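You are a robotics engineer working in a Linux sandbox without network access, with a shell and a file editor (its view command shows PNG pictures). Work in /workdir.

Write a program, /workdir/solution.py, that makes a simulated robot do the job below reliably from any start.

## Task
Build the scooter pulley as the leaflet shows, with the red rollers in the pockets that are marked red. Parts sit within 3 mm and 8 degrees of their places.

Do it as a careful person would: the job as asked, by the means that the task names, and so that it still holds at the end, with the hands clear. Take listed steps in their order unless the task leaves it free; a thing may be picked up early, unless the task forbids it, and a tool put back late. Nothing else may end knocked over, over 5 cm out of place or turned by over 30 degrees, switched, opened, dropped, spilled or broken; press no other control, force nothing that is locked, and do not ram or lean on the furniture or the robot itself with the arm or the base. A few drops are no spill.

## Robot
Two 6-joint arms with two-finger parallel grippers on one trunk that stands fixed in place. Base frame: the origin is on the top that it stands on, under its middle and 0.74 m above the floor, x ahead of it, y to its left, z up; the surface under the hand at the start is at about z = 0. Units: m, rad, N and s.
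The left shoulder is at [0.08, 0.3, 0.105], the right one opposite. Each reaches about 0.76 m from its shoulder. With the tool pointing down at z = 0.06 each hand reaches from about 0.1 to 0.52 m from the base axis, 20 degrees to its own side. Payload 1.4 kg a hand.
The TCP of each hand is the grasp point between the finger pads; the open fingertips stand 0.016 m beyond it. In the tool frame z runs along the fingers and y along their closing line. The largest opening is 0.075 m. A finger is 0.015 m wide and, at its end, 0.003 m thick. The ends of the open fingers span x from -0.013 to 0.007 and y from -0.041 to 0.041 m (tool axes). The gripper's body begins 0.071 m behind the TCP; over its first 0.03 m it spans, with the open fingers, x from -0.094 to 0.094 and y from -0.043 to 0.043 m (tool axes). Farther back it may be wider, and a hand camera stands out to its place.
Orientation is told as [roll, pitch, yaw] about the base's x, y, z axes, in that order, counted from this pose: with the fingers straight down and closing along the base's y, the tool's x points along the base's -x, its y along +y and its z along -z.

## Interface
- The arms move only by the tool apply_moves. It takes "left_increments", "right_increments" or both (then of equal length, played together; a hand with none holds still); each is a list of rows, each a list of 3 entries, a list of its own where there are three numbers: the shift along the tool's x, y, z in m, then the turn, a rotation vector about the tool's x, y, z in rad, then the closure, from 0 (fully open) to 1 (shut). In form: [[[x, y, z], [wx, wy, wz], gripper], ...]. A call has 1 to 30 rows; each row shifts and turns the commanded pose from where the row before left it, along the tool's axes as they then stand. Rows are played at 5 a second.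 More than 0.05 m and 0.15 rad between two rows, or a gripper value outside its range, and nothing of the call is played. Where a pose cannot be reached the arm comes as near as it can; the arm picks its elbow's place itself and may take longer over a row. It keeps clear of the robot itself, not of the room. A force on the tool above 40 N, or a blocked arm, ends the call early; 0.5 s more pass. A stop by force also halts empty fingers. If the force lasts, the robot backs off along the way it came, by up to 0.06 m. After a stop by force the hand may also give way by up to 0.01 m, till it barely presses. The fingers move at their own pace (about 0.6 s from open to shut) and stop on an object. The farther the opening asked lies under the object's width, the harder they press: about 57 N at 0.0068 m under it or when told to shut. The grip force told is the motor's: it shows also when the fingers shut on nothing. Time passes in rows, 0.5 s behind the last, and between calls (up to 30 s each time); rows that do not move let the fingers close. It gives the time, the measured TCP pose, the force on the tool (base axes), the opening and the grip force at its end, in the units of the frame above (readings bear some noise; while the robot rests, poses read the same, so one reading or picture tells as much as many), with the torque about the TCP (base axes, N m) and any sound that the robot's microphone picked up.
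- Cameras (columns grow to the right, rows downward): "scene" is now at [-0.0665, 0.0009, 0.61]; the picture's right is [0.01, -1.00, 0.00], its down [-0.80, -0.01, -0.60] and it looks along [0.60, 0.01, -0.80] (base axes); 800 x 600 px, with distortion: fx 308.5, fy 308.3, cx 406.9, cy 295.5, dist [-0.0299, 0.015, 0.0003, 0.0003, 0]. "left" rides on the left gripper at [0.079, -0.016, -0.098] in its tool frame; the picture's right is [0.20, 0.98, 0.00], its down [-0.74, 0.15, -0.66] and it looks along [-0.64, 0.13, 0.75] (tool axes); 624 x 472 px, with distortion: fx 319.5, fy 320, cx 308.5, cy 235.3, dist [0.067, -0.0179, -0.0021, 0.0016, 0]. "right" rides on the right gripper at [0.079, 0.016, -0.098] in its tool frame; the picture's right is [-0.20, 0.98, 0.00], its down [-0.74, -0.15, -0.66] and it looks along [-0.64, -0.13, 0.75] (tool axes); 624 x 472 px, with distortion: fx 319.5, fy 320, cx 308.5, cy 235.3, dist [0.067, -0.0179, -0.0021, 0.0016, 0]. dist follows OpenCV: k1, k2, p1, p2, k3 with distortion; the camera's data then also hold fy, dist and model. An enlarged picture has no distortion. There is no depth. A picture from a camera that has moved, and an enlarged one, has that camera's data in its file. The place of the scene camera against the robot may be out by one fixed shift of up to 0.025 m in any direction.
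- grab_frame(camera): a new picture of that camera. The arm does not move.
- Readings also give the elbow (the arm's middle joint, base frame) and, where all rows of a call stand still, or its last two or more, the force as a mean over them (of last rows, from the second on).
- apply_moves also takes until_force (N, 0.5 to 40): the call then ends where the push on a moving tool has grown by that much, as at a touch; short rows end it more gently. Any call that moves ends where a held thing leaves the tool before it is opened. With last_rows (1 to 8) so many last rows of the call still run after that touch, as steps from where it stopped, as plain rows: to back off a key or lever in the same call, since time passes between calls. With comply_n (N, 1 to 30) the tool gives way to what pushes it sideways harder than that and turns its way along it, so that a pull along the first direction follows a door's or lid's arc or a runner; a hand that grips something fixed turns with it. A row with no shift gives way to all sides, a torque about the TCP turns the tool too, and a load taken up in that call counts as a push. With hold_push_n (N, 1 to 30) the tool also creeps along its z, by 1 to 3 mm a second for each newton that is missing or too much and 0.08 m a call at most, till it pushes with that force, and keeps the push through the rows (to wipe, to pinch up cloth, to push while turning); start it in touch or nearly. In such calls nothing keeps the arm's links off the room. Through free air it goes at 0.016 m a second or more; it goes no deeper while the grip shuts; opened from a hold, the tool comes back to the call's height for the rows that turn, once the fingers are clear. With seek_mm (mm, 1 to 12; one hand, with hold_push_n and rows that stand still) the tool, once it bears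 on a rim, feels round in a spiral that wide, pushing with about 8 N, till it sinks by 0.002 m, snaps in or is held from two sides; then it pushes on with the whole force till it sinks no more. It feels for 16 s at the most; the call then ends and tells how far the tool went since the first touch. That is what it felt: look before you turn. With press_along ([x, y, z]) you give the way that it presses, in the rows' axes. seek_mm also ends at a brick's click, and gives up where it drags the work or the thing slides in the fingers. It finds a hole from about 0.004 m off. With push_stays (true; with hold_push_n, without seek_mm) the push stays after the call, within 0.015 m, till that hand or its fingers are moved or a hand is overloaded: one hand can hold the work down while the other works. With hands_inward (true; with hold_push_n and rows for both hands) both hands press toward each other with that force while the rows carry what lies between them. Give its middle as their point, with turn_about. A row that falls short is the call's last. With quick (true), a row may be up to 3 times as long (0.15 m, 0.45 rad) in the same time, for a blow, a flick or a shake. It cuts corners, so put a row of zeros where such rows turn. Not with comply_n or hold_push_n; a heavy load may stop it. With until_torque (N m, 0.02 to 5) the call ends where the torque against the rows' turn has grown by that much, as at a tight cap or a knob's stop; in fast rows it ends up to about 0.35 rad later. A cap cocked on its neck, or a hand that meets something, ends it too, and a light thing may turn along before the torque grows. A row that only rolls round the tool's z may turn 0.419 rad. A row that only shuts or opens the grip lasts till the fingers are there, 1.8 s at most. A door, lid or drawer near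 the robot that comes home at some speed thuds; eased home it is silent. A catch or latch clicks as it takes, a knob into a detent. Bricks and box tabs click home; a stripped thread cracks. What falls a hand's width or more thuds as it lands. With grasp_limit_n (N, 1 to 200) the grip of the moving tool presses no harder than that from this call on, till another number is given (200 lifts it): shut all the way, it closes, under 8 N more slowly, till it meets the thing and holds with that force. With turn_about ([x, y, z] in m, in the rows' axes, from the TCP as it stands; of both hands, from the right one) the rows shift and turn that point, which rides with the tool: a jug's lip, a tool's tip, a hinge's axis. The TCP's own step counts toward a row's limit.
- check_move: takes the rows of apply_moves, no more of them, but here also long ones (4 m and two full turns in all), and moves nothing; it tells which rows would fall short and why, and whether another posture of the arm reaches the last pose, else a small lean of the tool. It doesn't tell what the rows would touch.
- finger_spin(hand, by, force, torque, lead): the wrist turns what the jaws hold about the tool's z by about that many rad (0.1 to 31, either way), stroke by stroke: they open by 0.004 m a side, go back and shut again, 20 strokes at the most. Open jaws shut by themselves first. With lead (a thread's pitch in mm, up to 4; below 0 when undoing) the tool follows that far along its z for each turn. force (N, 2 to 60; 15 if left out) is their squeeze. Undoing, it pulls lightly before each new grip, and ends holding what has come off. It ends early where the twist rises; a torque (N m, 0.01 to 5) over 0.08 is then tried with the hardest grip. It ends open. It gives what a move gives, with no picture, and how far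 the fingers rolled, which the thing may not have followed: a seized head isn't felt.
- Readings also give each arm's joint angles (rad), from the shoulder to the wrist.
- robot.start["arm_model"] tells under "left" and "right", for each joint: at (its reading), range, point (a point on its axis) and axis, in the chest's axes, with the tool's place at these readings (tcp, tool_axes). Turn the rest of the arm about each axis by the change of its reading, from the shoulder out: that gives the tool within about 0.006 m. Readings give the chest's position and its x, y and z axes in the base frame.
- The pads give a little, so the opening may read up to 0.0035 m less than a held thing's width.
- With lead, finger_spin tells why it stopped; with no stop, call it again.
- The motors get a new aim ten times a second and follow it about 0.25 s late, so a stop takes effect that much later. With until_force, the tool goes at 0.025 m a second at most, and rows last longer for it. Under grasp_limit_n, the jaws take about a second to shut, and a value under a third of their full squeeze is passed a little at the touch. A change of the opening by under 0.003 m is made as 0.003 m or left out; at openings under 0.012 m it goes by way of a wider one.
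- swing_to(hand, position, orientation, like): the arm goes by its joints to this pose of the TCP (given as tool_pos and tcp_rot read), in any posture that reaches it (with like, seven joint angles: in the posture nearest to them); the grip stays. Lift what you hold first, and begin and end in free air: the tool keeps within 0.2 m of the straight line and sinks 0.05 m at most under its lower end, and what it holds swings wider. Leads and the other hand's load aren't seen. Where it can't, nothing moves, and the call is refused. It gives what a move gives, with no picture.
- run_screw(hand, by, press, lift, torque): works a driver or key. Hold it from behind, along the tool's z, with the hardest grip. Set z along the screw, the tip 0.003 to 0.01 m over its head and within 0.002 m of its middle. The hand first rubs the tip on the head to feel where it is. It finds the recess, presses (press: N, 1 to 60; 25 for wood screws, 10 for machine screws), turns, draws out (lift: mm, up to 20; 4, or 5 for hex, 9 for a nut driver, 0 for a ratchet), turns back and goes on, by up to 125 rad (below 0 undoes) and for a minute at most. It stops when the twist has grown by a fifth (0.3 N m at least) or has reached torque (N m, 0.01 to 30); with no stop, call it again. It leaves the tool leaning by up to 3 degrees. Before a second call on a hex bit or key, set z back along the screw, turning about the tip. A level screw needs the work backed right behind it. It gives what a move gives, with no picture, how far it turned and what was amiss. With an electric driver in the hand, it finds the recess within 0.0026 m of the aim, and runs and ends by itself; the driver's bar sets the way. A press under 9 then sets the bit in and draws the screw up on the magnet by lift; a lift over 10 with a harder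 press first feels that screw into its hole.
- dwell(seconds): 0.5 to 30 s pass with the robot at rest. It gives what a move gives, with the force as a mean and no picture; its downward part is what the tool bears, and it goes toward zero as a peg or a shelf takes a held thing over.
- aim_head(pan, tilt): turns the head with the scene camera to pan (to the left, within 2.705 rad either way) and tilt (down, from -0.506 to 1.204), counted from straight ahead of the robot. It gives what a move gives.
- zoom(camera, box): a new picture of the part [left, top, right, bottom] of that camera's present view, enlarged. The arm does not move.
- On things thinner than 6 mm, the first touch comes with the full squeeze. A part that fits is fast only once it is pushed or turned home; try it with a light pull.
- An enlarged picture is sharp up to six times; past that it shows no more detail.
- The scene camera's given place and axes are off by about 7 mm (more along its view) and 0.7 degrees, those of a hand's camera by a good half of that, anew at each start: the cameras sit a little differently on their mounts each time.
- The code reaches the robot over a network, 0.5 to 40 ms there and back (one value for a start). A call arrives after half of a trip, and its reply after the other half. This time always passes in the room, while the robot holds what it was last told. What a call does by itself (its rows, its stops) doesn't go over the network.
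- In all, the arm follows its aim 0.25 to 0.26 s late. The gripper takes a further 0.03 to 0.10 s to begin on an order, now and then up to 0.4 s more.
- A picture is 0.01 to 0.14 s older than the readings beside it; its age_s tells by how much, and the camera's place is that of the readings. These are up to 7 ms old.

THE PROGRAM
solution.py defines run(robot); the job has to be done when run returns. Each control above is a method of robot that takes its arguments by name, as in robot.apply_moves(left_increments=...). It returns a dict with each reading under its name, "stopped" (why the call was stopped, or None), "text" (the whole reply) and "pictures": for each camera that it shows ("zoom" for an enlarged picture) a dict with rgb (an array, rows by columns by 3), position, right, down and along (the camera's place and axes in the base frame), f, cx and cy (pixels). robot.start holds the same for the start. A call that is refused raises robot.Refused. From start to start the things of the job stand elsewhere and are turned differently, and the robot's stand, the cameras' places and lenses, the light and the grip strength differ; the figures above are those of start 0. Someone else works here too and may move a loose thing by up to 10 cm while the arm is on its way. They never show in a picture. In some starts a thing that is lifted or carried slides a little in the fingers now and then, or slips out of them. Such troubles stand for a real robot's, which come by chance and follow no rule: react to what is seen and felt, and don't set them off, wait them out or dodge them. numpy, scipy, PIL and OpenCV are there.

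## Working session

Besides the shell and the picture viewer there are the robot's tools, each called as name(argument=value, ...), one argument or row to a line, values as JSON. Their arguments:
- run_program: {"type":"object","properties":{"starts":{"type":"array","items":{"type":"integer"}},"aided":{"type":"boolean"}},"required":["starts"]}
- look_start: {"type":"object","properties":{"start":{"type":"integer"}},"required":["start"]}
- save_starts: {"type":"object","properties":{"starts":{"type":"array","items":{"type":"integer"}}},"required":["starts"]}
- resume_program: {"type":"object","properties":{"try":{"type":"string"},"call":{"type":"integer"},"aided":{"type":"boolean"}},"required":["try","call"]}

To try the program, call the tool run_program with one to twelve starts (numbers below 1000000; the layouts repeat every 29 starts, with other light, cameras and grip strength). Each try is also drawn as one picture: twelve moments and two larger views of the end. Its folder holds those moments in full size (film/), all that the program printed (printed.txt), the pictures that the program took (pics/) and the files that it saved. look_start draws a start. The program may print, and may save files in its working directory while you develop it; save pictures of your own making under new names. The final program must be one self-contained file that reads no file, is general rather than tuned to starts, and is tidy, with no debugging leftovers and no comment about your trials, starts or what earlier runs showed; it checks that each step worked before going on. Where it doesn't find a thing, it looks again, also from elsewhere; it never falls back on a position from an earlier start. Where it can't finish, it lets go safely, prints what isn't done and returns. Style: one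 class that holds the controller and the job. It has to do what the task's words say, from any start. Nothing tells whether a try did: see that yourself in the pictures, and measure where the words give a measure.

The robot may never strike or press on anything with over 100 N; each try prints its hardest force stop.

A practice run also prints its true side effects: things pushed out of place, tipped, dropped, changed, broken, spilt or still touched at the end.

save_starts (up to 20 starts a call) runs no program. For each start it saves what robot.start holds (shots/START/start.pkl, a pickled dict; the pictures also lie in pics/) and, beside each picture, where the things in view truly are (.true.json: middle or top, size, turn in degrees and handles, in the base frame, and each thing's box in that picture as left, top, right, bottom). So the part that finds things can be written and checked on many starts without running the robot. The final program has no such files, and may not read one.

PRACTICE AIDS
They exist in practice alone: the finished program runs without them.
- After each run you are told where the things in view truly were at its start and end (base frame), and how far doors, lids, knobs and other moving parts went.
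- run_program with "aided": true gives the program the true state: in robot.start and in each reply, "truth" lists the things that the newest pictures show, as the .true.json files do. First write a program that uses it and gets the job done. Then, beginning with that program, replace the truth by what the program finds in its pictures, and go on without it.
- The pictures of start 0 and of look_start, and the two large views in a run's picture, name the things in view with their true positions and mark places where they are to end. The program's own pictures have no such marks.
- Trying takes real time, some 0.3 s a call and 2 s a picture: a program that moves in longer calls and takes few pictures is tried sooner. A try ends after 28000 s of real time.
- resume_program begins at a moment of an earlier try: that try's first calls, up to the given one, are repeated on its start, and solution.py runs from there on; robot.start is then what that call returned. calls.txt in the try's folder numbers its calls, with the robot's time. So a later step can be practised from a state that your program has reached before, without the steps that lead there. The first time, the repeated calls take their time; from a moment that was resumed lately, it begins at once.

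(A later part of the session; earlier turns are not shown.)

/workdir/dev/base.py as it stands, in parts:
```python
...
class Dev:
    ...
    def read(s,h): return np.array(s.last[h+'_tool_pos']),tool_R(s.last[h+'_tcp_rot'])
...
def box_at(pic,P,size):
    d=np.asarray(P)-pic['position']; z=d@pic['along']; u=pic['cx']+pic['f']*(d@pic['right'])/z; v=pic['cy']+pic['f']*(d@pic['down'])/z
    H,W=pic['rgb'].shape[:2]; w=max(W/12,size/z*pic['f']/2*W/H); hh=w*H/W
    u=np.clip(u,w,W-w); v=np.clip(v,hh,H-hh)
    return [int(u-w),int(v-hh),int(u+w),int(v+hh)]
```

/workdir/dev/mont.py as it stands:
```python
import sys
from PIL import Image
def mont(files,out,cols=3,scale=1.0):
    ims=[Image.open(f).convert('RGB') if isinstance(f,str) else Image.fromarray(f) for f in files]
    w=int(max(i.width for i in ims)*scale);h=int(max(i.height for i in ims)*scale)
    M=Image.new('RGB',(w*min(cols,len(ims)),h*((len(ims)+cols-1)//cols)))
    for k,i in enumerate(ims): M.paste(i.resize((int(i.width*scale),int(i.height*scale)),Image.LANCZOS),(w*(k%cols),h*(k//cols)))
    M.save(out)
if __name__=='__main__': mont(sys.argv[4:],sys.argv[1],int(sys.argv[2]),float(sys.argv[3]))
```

View /workdir/pics/m1.png

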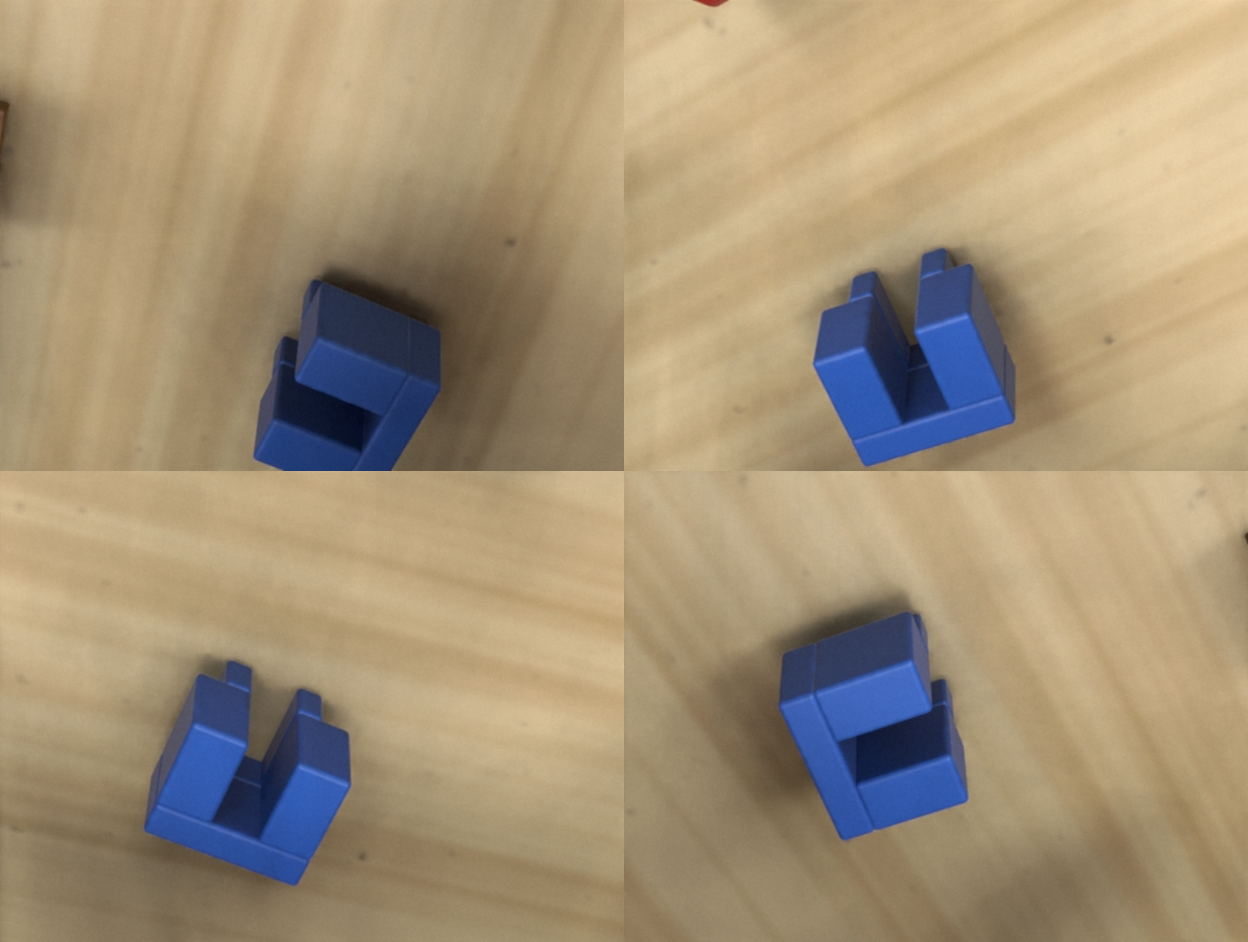

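View /workdir/pics/m2.png

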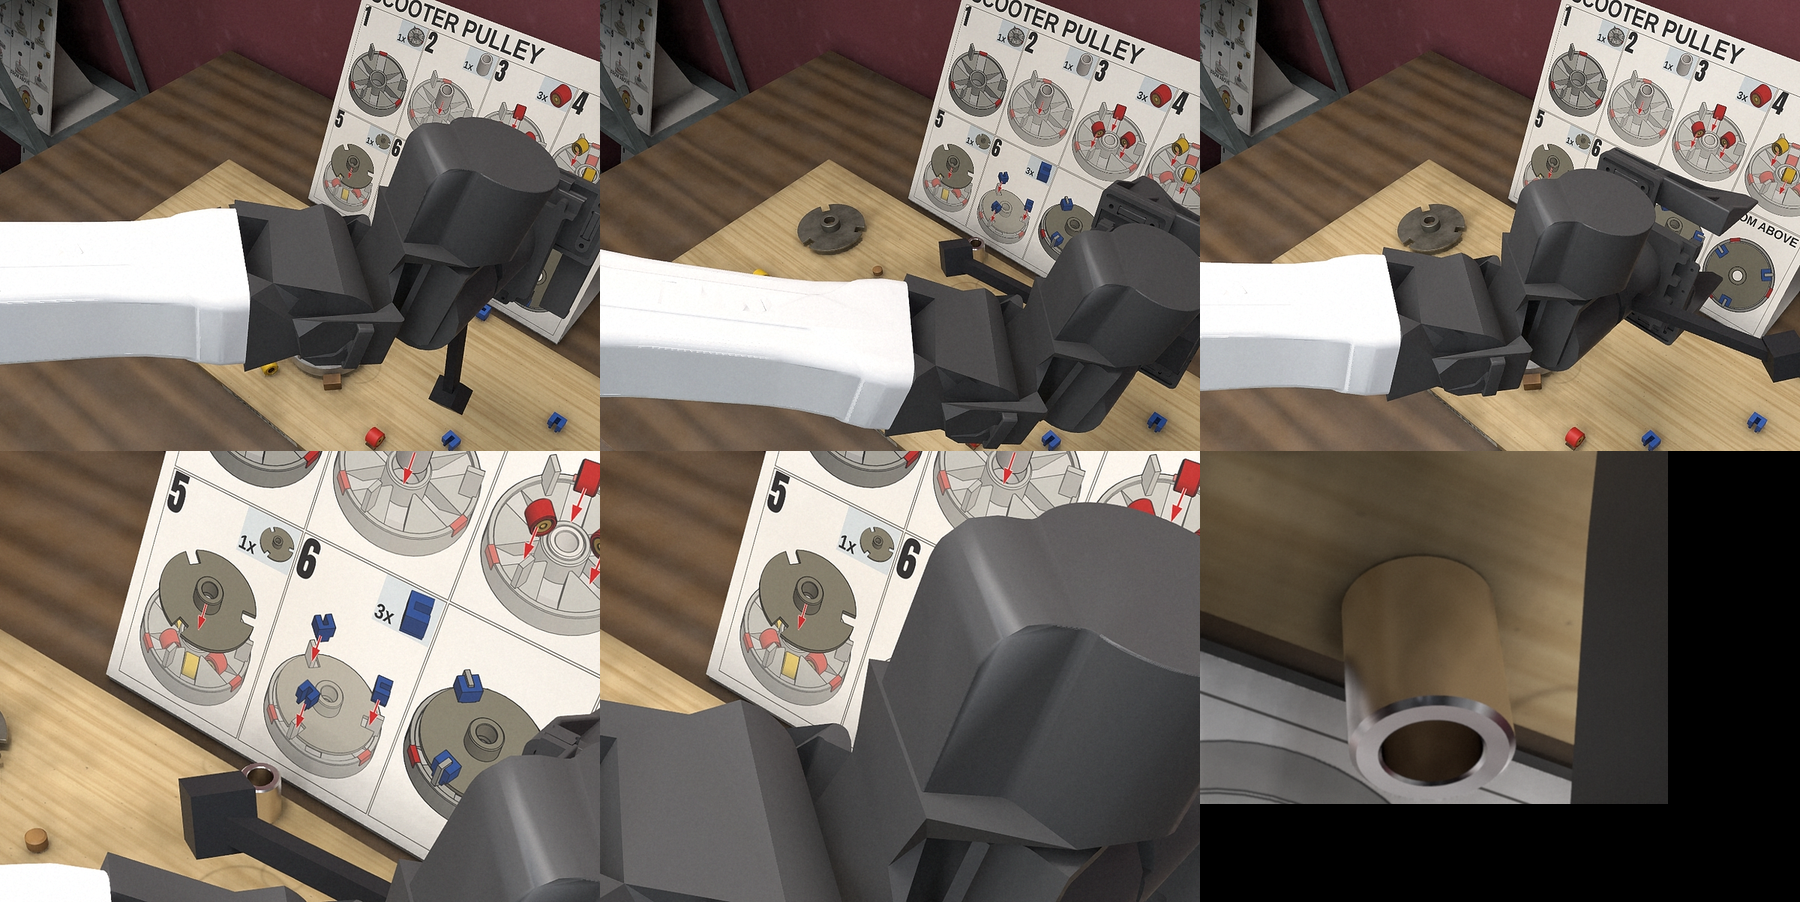

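View /workdir/pics/m3.png

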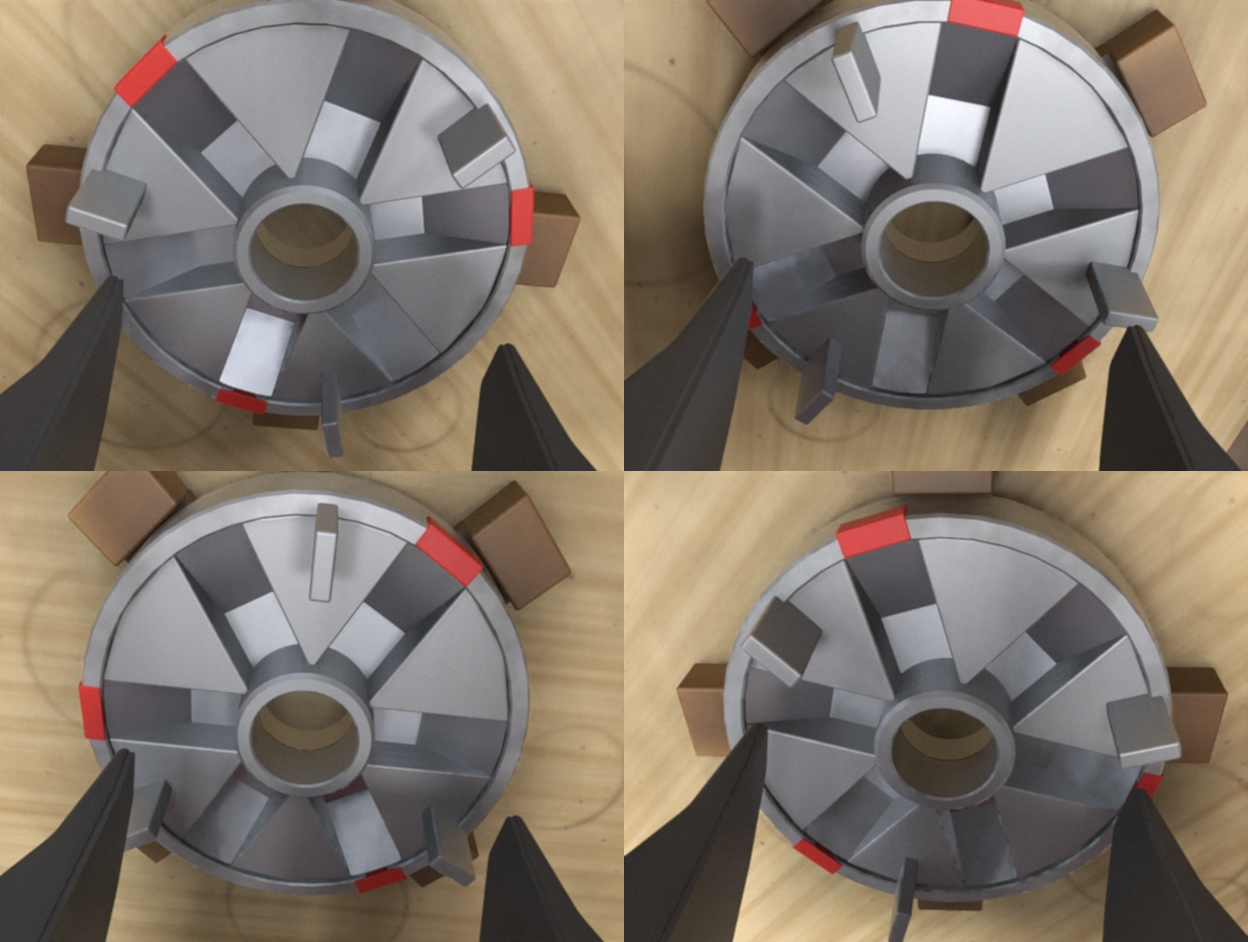

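```bash
cd /workdir; mkdir -p src; cat > src/10_geometry.py <<'EOF'
# ---------------------------------------------------------------- poses

def rot(v):
    """Rotation matrix of a rotation vector."""
    return cv2.Rodrigues(np.asarray(v, float))[0]


def rotvec(R):
    return Rotation.from_matrix(R).as_rotvec()


def rx(a):
    return rot([a, 0, 0])


def ry(a):
    return rot([0, a, 0])


def rz(a):
    return rot([0, 0, a])


def pose(R=None, p=(0, 0, 0)):
    T = np.eye(4)
    if R is not None:
        T[:3, :3] = R
    T[:3, 3] = p
    return T


def inv(T):
    return pose(T[:3, :3].T, -T[:3, :3].T @ T[:3, 3])


def apply(T, points):
    return np.asarray(points, float) @ T[:3, :3].T + T[:3, 3]


def nudge(T, d):
    """T shifted by d[:3] and turned by d[3:], both in its own axes."""
    return T @ pose(rot(d[3:]), d[:3])


def between(A, B):
    """The nudge that takes A to B."""
    D = inv(A) @ B
    return np.r_[D[:3, 3], rotvec(D[:3, :3])]


def shifted(T, d):
    """T shifted by d in the outer frame."""
    return pose(None, d) @ T


def yaw_of(T):
    return np.arctan2(T[1, 0], T[0, 0])


def wrap(angle, period=2 * np.pi):
    return (angle + period / 2) % period - period / 2


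def unit(v):
    return v / np.maximum(np.linalg.norm(v, axis=-1, keepdims=True), 1e-12)


EOF
cat > src/20_shapes.py <<'EOF'
# ---------------------------------------------------------------- shapes
# A shape has faces (triangles that hide things), lines (segments that show in
# a picture) and barrels (radius, z0, z1: round walls about z, seen as outlines).

def shape(faces=(), lines=(), barrels=()):
    return Record(faces=np.reshape(faces, (-1, 3, 3)), lines=np.reshape(lines, (-1, 2, 3)),
                  barrels=list(barrels))


def joined(*shapes):
    return shape(np.concatenate([s.faces for s in shapes]), np.concatenate([s.lines for s in shapes]),
                 [b for s in shapes for b in s.barrels])


def moved(T, s):
    return shape(apply(T, s.faces), apply(T, s.lines), s.barrels)


def around(s, count):
    return joined(*[moved(pose(rz(2 * np.pi * k / count)), s) for k in range(count)])


def path(points, closed=False):
    points = np.asarray(points, float)
    lines = np.stack([points, np.roll(points, -1, 0)], 1)
    return shape(lines=lines if closed else lines[:-1])


def arc(radius, z, start=0.0, end=2 * np.pi, count=72):
    a = np.linspace(start, end, count + 1)
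    return np.c_[radius * np.cos(a), radius * np.sin(a), np.full(len(a), z)]


def strip(a, b):
    """The surface between two rows of points."""
    a, b = np.asarray(a, float), np.asarray(b, float)
    return shape(np.r_[np.stack([a[:-1], a[1:], b[1:]], 1), np.stack([a[:-1], b[1:], b[:-1]], 1)])


def fan(points):
    return shape([[points[0], a, b] for a, b in zip(points[1:-1], points[2:])])


def block(x, y, z, lined=True):
    low = np.array([[x[0], y[0], z[0]], [x[1], y[0], z[0]], [x[1], y[1], z[0]], [x[0], y[1], z[0]]])
    high = low + [0, 0, z[1] - z[0]]
    solid = joined(fan(low), fan(high), strip(np.r_[low, low[:1]], np.r_[high, high[:1]]))
    if not lined:
        return solid
    return joined(solid, path(low, True), path(high, True), shape(lines=np.stack([low, high], 1)))


def turned(profile, count=24):
    """The surface that a profile of (radius, z) sweeps about z."""
    rings = [arc(r, z, count=count) for r, z in profile]
    return joined(*[strip(a, b) for a, b in zip(rings, rings[1:])])


def circles(*rings):
    return joined(*[path(arc(r, z)) for r, z in rings])


def in_metres(s):
    return shape(s.faces / 1000, s.lines / 1000, [np.array(b) / 1000 for b in s.barrels])


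EOF
cat > src/30_vision.py <<'EOF'
# ---------------------------------------------------------------- pictures

def view_of(picture):
    """A picture with its lens, and the camera's pose as the robot tells it."""
    axes = np.column_stack([picture["right"], picture["down"], picture["along"]])
    return Record(rgb=picture["rgb"], f=np.array([picture["f"], picture.get("fy", picture["f"])]),
                  centre=np.array([picture["cx"], picture["cy"]]) - PIXEL_MIDDLE,
                  dist=np.asarray(picture.get("dist", np.zeros(5)), float),
                  size=np.array(picture["rgb"].shape[1::-1]),
                  told=pose(Rotation.from_matrix(axes).as_matrix(), picture["position"]), slopes={})


def project(view, points):
    """Pixels of points that are given in the camera's axes."""
    points = np.asarray(points, float)
    x, y = np.moveaxis(points[..., :2] / np.maximum(points[..., 2:], 1e-3), -1, 0)
    k1, k2, p1, p2, _ = view.dist
    r2 = np.minimum(x * x + y * y, 3.0)
    radial = 1 + k1 * r2 + k2 * r2 * r2
    u = x * radial + 2 * p1 * x * y + p2 * (r2 + 2 * x * x)
    v = y * radial + 2 * p2 * x * y + p1 * (r2 + 2 * y * y)
    return np.stack([u, v], -1) * view.f + view.centre


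def rays(view, pixels):
    """Directions, in the camera's axes, of the lines of sight through pixels."""
    flat = (np.reshape(pixels, (-1, 1, 2)) - view.centre) / view.f
    flat = cv2.undistortPoints(flat, np.eye(3), view.dist)[:, 0]
    return np.c_[flat, np.ones(len(flat))]


def onto_level(view, camera, pixels, z):
    """Where the lines of sight through pixels meet the level z."""
    d = rays(view, pixels) @ camera[:3, :3].T
    return camera[:3, 3] + d * ((z - camera[2, 3]) / np.minimum(d[:, 2], -1e-3))[:, None]


def inside(view, pixels, margin=0.0):
    return np.all((pixels >= margin) & (pixels <= view.size - 1 - margin), -1)


def sample(image, pixels):
    pixels = np.asarray(pixels, np.float32)
    return cv2.remap(image, pixels[..., 0], pixels[..., 1], cv2.INTER_LINEAR, borderMode=cv2.BORDER_REPLICATE)


def slopes(view, blur):
    """How brightness and two hues change along the columns and the rows, in units of the grain."""
    if blur not in view.slopes:
        r, g, b = np.moveaxis(np.log(view.rgb.astype(np.float32) + 25), -1, 0)
        image = cv2.GaussianBlur(np.dstack([(r + 2 * g + b) / 4, 0.8 * (r - b), 0.8 * (r + b - 2 * g)]), (0, 0), blur)
        gx, gy = (cv2.Sobel(image, cv2.CV_32F, i, 1 - i) for i in (1, 0))
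        grain = np.median(np.sqrt((gx[::3, ::3] ** 2 + gy[::3, ::3] ** 2).sum(-1))) + 0.02 / blur
        view.slopes[blur] = gx / grain, gy / grain
    return view.slopes[blur]


def hidden(points, faces, slack=0.0006):
    """Which points lie behind a face; all in the camera's axes."""
    out = np.zeros(len(points), bool)
    faces = faces[(faces[:, :, 2] > 0.005).all(1)]
    if not len(faces) or not len(points):
        return out
    a, b, c = faces.transpose(1, 0, 2)
    sides = np.stack([np.cross(b, c), np.cross(c, a), np.cross(a, b)])
    volume = np.einsum("ij,ij->i", a, sides[0])
    keep = np.abs(volume) > 1e-13
    sides = (sides[:, keep] / volume[keep, None]).astype(np.float32)
    near = (points - slack * unit(points)).astype(np.float32)
    w = sides @ near.T
    return ((w.min(0) > 0) & (w.sum(0) > 1)).any(0)


def outline(s, eye, step):
    """Points and directions along the lines of a shape, as seen from eye; in the shape's axes."""
    lines = [s.lines]
    far, side = np.hypot(eye[0], eye[1]), np.arctan2(eye[1], eye[0])
    for radius, z0, z1 in s.barrels:
        if far > radius:
            for a in side + np.array([-1, 1]) * np.arccos(radius / far):
                lines.append([[[radius * np.cos(a), radius * np.sin(a), z] for z in (z0, z1)]])
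    lines = np.concatenate(lines)
    along = lines[:, 1] - lines[:, 0]
    length = np.linalg.norm(along, axis=1)
    ends = np.cumsum(length)
    at = np.arange(step / 2, ends[-1], step)
    i = np.searchsorted(ends, at)
    return lines[i, 1] - along[i] * ((ends[i] - at) / length[i])[:, None], along[i] / length[i, None]


def seen_outline(view, s, T, screens, step):
    """The part of the outline that shows when the shape stands at T in the camera's axes."""
    points, along = outline(s, inv(T)[:3, 3], step)
    there = apply(T, points)
    keep = inside(view, project(view, there), 4) & (there[:, 2] > 0.02)
    keep &= np.linalg.norm(np.cross(unit(there), along @ T[:3, :3].T), axis=1) > 0.25
    keep[keep] = ~hidden(there[keep], apply(T, s.faces))
    if screens is not None:
        keep[keep] = ~hidden(there[keep], screens)
    return points[keep], along[keep]


def pixels_and_normals(view, T, points, along):
    pixels = project(view, apply(T, points))
    tangent = unit(project(view, apply(T, points + 1e-4 * along)) - pixels)
    return pixels, np.c_[tangent[:, 1], -tangent[:, 0]]


def edge_strength(view, blur, pixels, normals):
    """How much the picture looks like an edge across the normals, in units of the grain."""
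    gx, gy = (sample(g, pixels) for g in slopes(view, blur))
    nx, ny = normals[..., :1, None], normals[..., 1:, None]
    across = np.linalg.norm(gx * nx + gy * ny, axis=-1)
    lengthwise = np.linalg.norm(gx * ny - gy * nx, axis=-1)
    return np.maximum(across - lengthwise, 0)


def edge_peaks(view, blur, pixels, normals, reach):
    """Offsets of the edges along each normal, and their weights."""
    offsets = np.linspace(-reach, reach, 41)
    e = edge_strength(view, blur, pixels[:, None] + offsets[None, :, None] * normals[:, None], normals)
    left, mid, right = e[:, :-2], e[:, 1:-1], e[:, 2:]
    peak = (mid >= left) & (mid > right)
    bend = np.where(peak, 2 * mid - left - right, 1)
    at = offsets[1:-1] + np.where(peak, (right - left) / (2 * bend), 0) * (offsets[1] - offsets[0])
    return at, peak * mid ** 2 / (mid ** 2 + 4) * np.sqrt(np.minimum(mid, 25) / 4)


def fit_pose(view, s, T, prior, screens=None, spreads=(0.0012, 0.0007, 0.0004, 0.00025), step=0.0008):
    """Moves a shape from T (camera's axes) till its lines lie on the picture's edges.

    prior is the information matrix of a nudge from T. The result holds the pose, the
    information that the picture gave and the share of the outline that found an edge.
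    """
    start = T
    scale = view.f[0] / T[2, 3]
    result = Record(T=T, info=np.zeros((6, 6)), share=0.0, count=0, misfit=np.inf)
    for spread in spreads:
        sigma = max(spread * scale, 0.7)
        blur = 1.0 if sigma < 2.2 else 1.6 if sigma < 5 else 3.0
        points, along = seen_outline(view, s, T, screens, step)
        if len(points) < 12:
            return result
        pixels, normals = pixels_and_normals(view, T, points, along)
        at, weight = edge_peaks(view, blur, pixels, normals, 3.5 * sigma)
        J = np.stack([((project(view, apply(nudge(T, d), points)) - pixels) * normals).sum(1) / 1e-5
                      for d in 1e-5 * np.eye(6)], 1)
        off, d = between(start, T), np.zeros(6)
        for _ in range(8):
            gap = at - (J @ d)[:, None]
            w = weight * np.exp(-0.5 * (gap / sigma) ** 2)
            total = w.sum(1)
            trust = total / (total + 0.25)
            pull = (w * gap).sum(1) / (total + 1e-9)
            info = (J.T * trust) @ J / (EDGE_NOISE * sigma) ** 2
            d += np.linalg.solve(info + prior, J.T @ (trust * pull) / (EDGE_NOISE * sigma) ** 2 - prior @ (off + d))
        T = nudge(T, d)
    moved_by = between(start, T)
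    return Record(T=T, info=info, share=float(trust.mean()), count=len(points), misfit=float(moved_by @ prior @ moved_by),
                  points=points, along=along, trust=trust, pull=pull)


def loose(shift, turn):
    """Information matrix for spreads of a shift (m) and a turn (rad); each one number or three."""
    return np.diag(1 / np.r_[np.broadcast_to(shift, 3), np.broadcast_to(turn, 3)] ** 2)


def slide_search(view, s, T, reach, screens=None, step=0.001, grid=0.0005):
    """Slides the outline over the picture, up to reach (m) each way: the best pose and its score."""
    scale = view.f[0] / T[2, 3]
    points, along = seen_outline(view, s, T, screens, step)
    if len(points) < 12:
        return T, 0.0
    pixels, normals = pixels_and_normals(view, T, points, along)
    pitch = max(grid * scale, 1.0)
    line = np.arange(-reach * scale, reach * scale + pitch, pitch)
    shifts = np.stack(np.meshgrid(line, line), -1).reshape(-1, 2)
    blur = 1.0 if pitch < 1.5 else 1.6 if pitch < 3 else 3.0
    angle = np.round(np.arctan2(normals[:, 1], normals[:, 0]) / np.pi * 12).astype(int) % 12
    gx, gy = slopes(view, blur)
    score = np.zeros(len(shifts))
    for k in np.unique(angle):
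        c, n = np.float32(np.cos(k * np.pi / 12)), np.float32(np.sin(k * np.pi / 12))
        e = np.maximum(np.linalg.norm(gx * c + gy * n, axis=-1) - np.linalg.norm(gx * n - gy * c, axis=-1), 0)
        score += sample(e / (e + 4), pixels[angle == k][:, None] + shifts[None]).sum(0)
    middle = project(view, T[:3, 3])
    a, b = unit(rays(view, [middle, middle + shifts[np.argmax(score)]]))
    return pose(T[:3, :3], b * np.linalg.norm(T[:3, 3]) + T[:3, 3] - a * np.linalg.norm(T[:3, 3])), score.max() / len(points)


EOF
cat > dev/lib.py <<'EOF'
import numpy as np, cv2, pickle, json, sys, glob, os
from types import SimpleNamespace as Record
from scipy.spatial.transform import Rotation
from PIL import Image
np.set_printoptions(precision=4,suppress=True,linewidth=200)
PIXEL_MIDDLE=0.5; EDGE_NOISE=2.0
for _f in ('10_geometry','20_shapes','30_vision'): exec(open(f'/workdir/src/{_f}.py').read())
exec(open('/workdir/dev/mont.py').read().split("if __name__")[0])
def draw(view,s,T,img=None,col=(0,255,0),screens=None,step=0.0004,up=1):
    img=cv2.resize(view.rgb,None,fx=up,fy=up,interpolation=cv2.INTER_CUBIC) if img is None else img
    p,a=seen_outline(view,s,T,screens,step)
    for u,v in (project(view,apply(T,p))+.5)*up-.5: img[int(round(v)),int(round(u))]=col
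    return img
def shape_fit(build,par,free,views,poses,spreads=(0.0015,0.001,0.0006,0.0004,0.00025,0.00018),screens=None,prior=None,sd=1.0,step=0.0006):
    """joint fit of shape parameters (mm) and poses"""
    par=dict(par);poses=list(poses);n=len(free);p0=dict(par);T0=list(poses)
    prior=loose(0.02,0.2) if prior is None else prior
    for spread in spreads:
      for rep in range(2):
        s=build(**par); ds=[build(**{**par,k:par[k]+1e-3}) for k in free]
        data=[]
        for i,(v,T) in enumerate(zip(views,poses)):
            sigma=max(spread*v.f[0]/T[2,3],0.7);blur=1.0 if sigma<2.2 else 1.6 if sigma<5 else 3.0
            eye=inv(T)[:3,3]
            def alll(s):
                L=[s.lines];far,side=np.hypot(*eye[:2]),np.arctan2(eye[1],eye[0])
                for r,z0,z1 in s.barrels:
                    if far>r:
                        for a in side+np.array([-1,1])*np.arccos(r/far): L.append([[[r*np.cos(a),r*np.sin(a),z] for z in(z0,z1)]])
                return np.concatenate(L)
            L=alll(s);ln=np.linalg.norm(L[:,1]-L[:,0],axis=1);ends=np.cumsum(ln);at=np.arange(step/2,ends[-1],step);j=np.searchsorted(ends,at);t=((ends[j]-at)/ln[j])[:,None]
            P=lambda L:L[j,1]*(1-t)+L[j,0]*t
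            pts=P(L);al=unit(L[j,1]-L[j,0]);there=apply(T,pts)
            k=inside(v,project(v,there),4)&(np.linalg.norm(np.cross(unit(there),al@T[:3,:3].T),axis=1)>0.25)
            k[k]=~hidden(there[k],apply(T,s.faces))
            if screens is not None and screens[i] is not None: k[k]=~hidden(there[k],screens[i])
            px,nm=pixels_and_normals(v,T,pts[k],al[k]);a,w=edge_peaks(v,blur,px,nm,3.5*sigma)
            J=np.zeros((k.sum(),n+6*len(views)))
            for m,d in enumerate(ds): J[:,m]=((project(v,apply(T,P(alll(d))[k]))-px)*nm).sum(1)/1e-3
            for m,d in enumerate(1e-5*np.eye(6)): J[:,n+6*i+m]=((project(v,apply(nudge(T,d),pts[k]))-px)*nm).sum(1)/1e-5
            data.append((J,a,w,np.full(len(J),sigma)))
        J,a,w0,sg=[np.concatenate(x) for x in zip(*data)]
        import scipy.linalg as sl
        PR=sl.block_diag(np.eye(n)/sd**2,*[prior]*len(views));off=np.concatenate([[par[k]-p0[k] for k in free]]+[between(A,B) for A,B in zip(T0,poses)])
        d=np.zeros(J.shape[1])
        for _ in range(8):
            gap=a-(J@d)[:,None];w=w0*np.exp(-.5*(gap/sg[:,None])**2);tot=w.sum(1);tr=tot/(tot+.25);pull=(w*gap).sum(1)/(tot+1e-9)
            H=(J.T*(tr/sg**2/4))@J+PR;d+=np.linalg.solve(H,J.T@(tr*pull/sg**2/4)-PR@(off+d))
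        for m,k in enumerate(free): par[k]+=d[m]
        poses=[nudge(T,d[n+6*i:n+6*i+6]) for i,T in enumerate(poses)]
    sdv=np.sqrt(np.diag(np.linalg.inv(H)))[:n]
    print(', '.join(f'{k}={par[k]:.2f}({e:.2f})' for k,e in zip(free,sdv)),'share',tr.mean().round(3),'rms px',np.sqrt((tr*pull**2).sum()/tr.sum()).round(2))
    return par,poses
def blobs_red(view):
    x=view.rgb.astype(float);m=((x[...,0]>1.9*x[...,1])&(x[...,0]>1.9*x[...,2])&(x[...,0]>80)).astype(np.uint8)
    n,l,st,c=cv2.connectedComponentsWithStats(m);return [c[i] for i in range(1,n) if st[i,4]>30]
EOF
cat > dev/fit_sheave.py <<'EOF'
exec(open('/workdir/dev/lib.py').read())
def sheave(ro=52,rc=51.3,ri=47.5,zr=22,zw=21,hw=7.6,ho=16,hc=15.4,hi=12.5,zh=27,p0=35,p1=47.5,pt=1.7,pz=43,m0=47.5,m1=52.2,mw=6.5,mz=22.5,kr=31,kz=9,rw=47.5):
    a=np.arcsin(hw/rw); x=np.sqrt(rw**2-hw**2); apex=np.array([hw/np.tan(np.pi/6),hw,zw])
    far=rz(np.pi/3)@[x,-hw,zw]
    wedge=np.array([[x,hw,zw],apex,far])
    low=wedge*[1,1,0]+[0,0,4]
    sector=joined(path(wedge),strip(wedge,low),fan(np.r_[[apex],arc(ri,zw,a,np.pi/3-a,4)]),path([[kr,-hw,kz],[kr,hw,kz]]))
    post=moved(pose(rz(np.pi/6)),block((p0,p1),(-pt,pt),(zw,pz)))
    mark=path([[m0,-mw,mz],[m1,-mw,mz],[m1,mw,mz],[m0,mw,mz]],True)
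    g=np.arcsin((mw+1)/ri)
    rim=joined(path(arc(rc,zr,g,2*np.pi/3-g,24)),path(arc(ri,zr,g,2*np.pi/3-g,24)))
    body=joined(turned([(ro,4),(ro,zr-.7),(rc,zr),(ri,zr),(ri,zw)]),turned([(ho,4),(ho,zh-.6),(hc,zh),(hi,zh),(hi,4)],16),circles((hc,zh),(hi,zh)))
    return in_metres(joined(around(sector,6),around(joined(post,mark,rim),3),body))
if __name__=='__main__':
    import inspect
    par={k:float(v.default) for k,v in inspect.signature(sheave).parameters.items()}
    S=pose(rz(np.radians(-130)),[0.336,0.086,0.015]);views=[];poses=[]
    for run in ('004','003'):
      for e in pickle.load(open(f'runs/{run}_start0/log.pkl','rb')):
        if e['name']=='zoom' and (e['tag']=='sheave' or run=='003' and e['kw']['camera']=='left'):
            v=view_of(e['r']['pictures']['zoom']);T=inv(v.told)@S
            T,sc=slide_search(v,sheave(),T,0.015,step=0.002,grid=0.0007);r=fit_pose(v,sheave(),T,loose(.01,.1),spreads=(.003,.002,.0012,.0008));print(sc,r.share)
            views.append(v);poses.append(r.T)
    mont([draw(v,sheave(),T) for v,T in zip(views,poses)][:4],'pics/m1.png',2)
    pickle.dump((views,poses),open('dev/sheave_views.pkl','wb'))
EOF
time python dev/fit_sheave.py
```

```text
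0.3206049554674984 0.6906599434388723
0.3161519606483174 0.6850955951388095
0.3010539532369119 0.7008138739537193
0.2913936017817653 0.6511204283301409
0.29255182133461416 0.664046988399325
0.3356545779551445 0.6961181992948335
0.2878779093424479 0.6759550595022377
0.34097613485665534 0.7158467263227157
0.37529325751618964 0.6929618972961386
0.34197824639333807 0.6715249573983353
real	0m7.124s
user	0m8.853s
sys	0m0.991s
```

View /workdir/pics/m1.png

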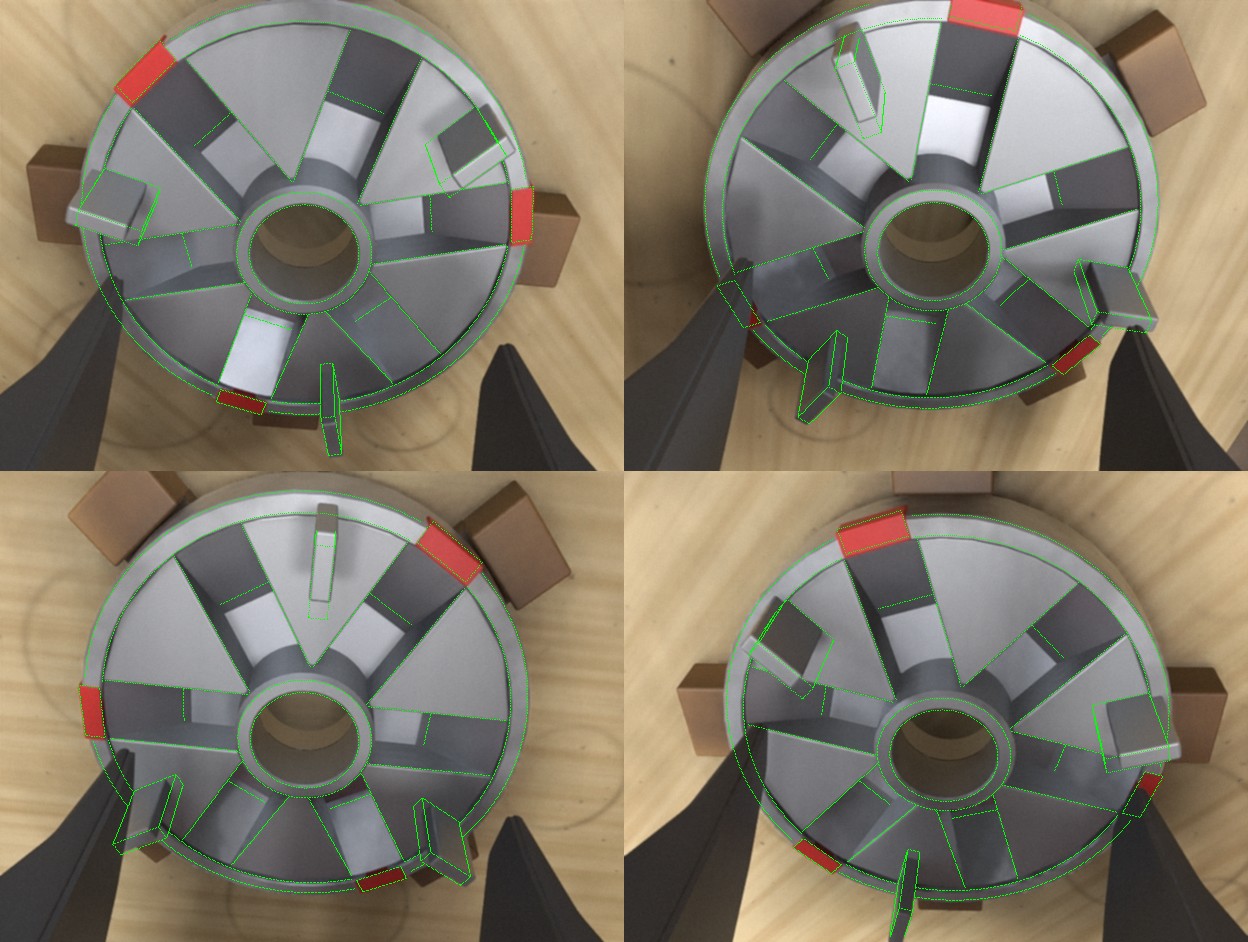

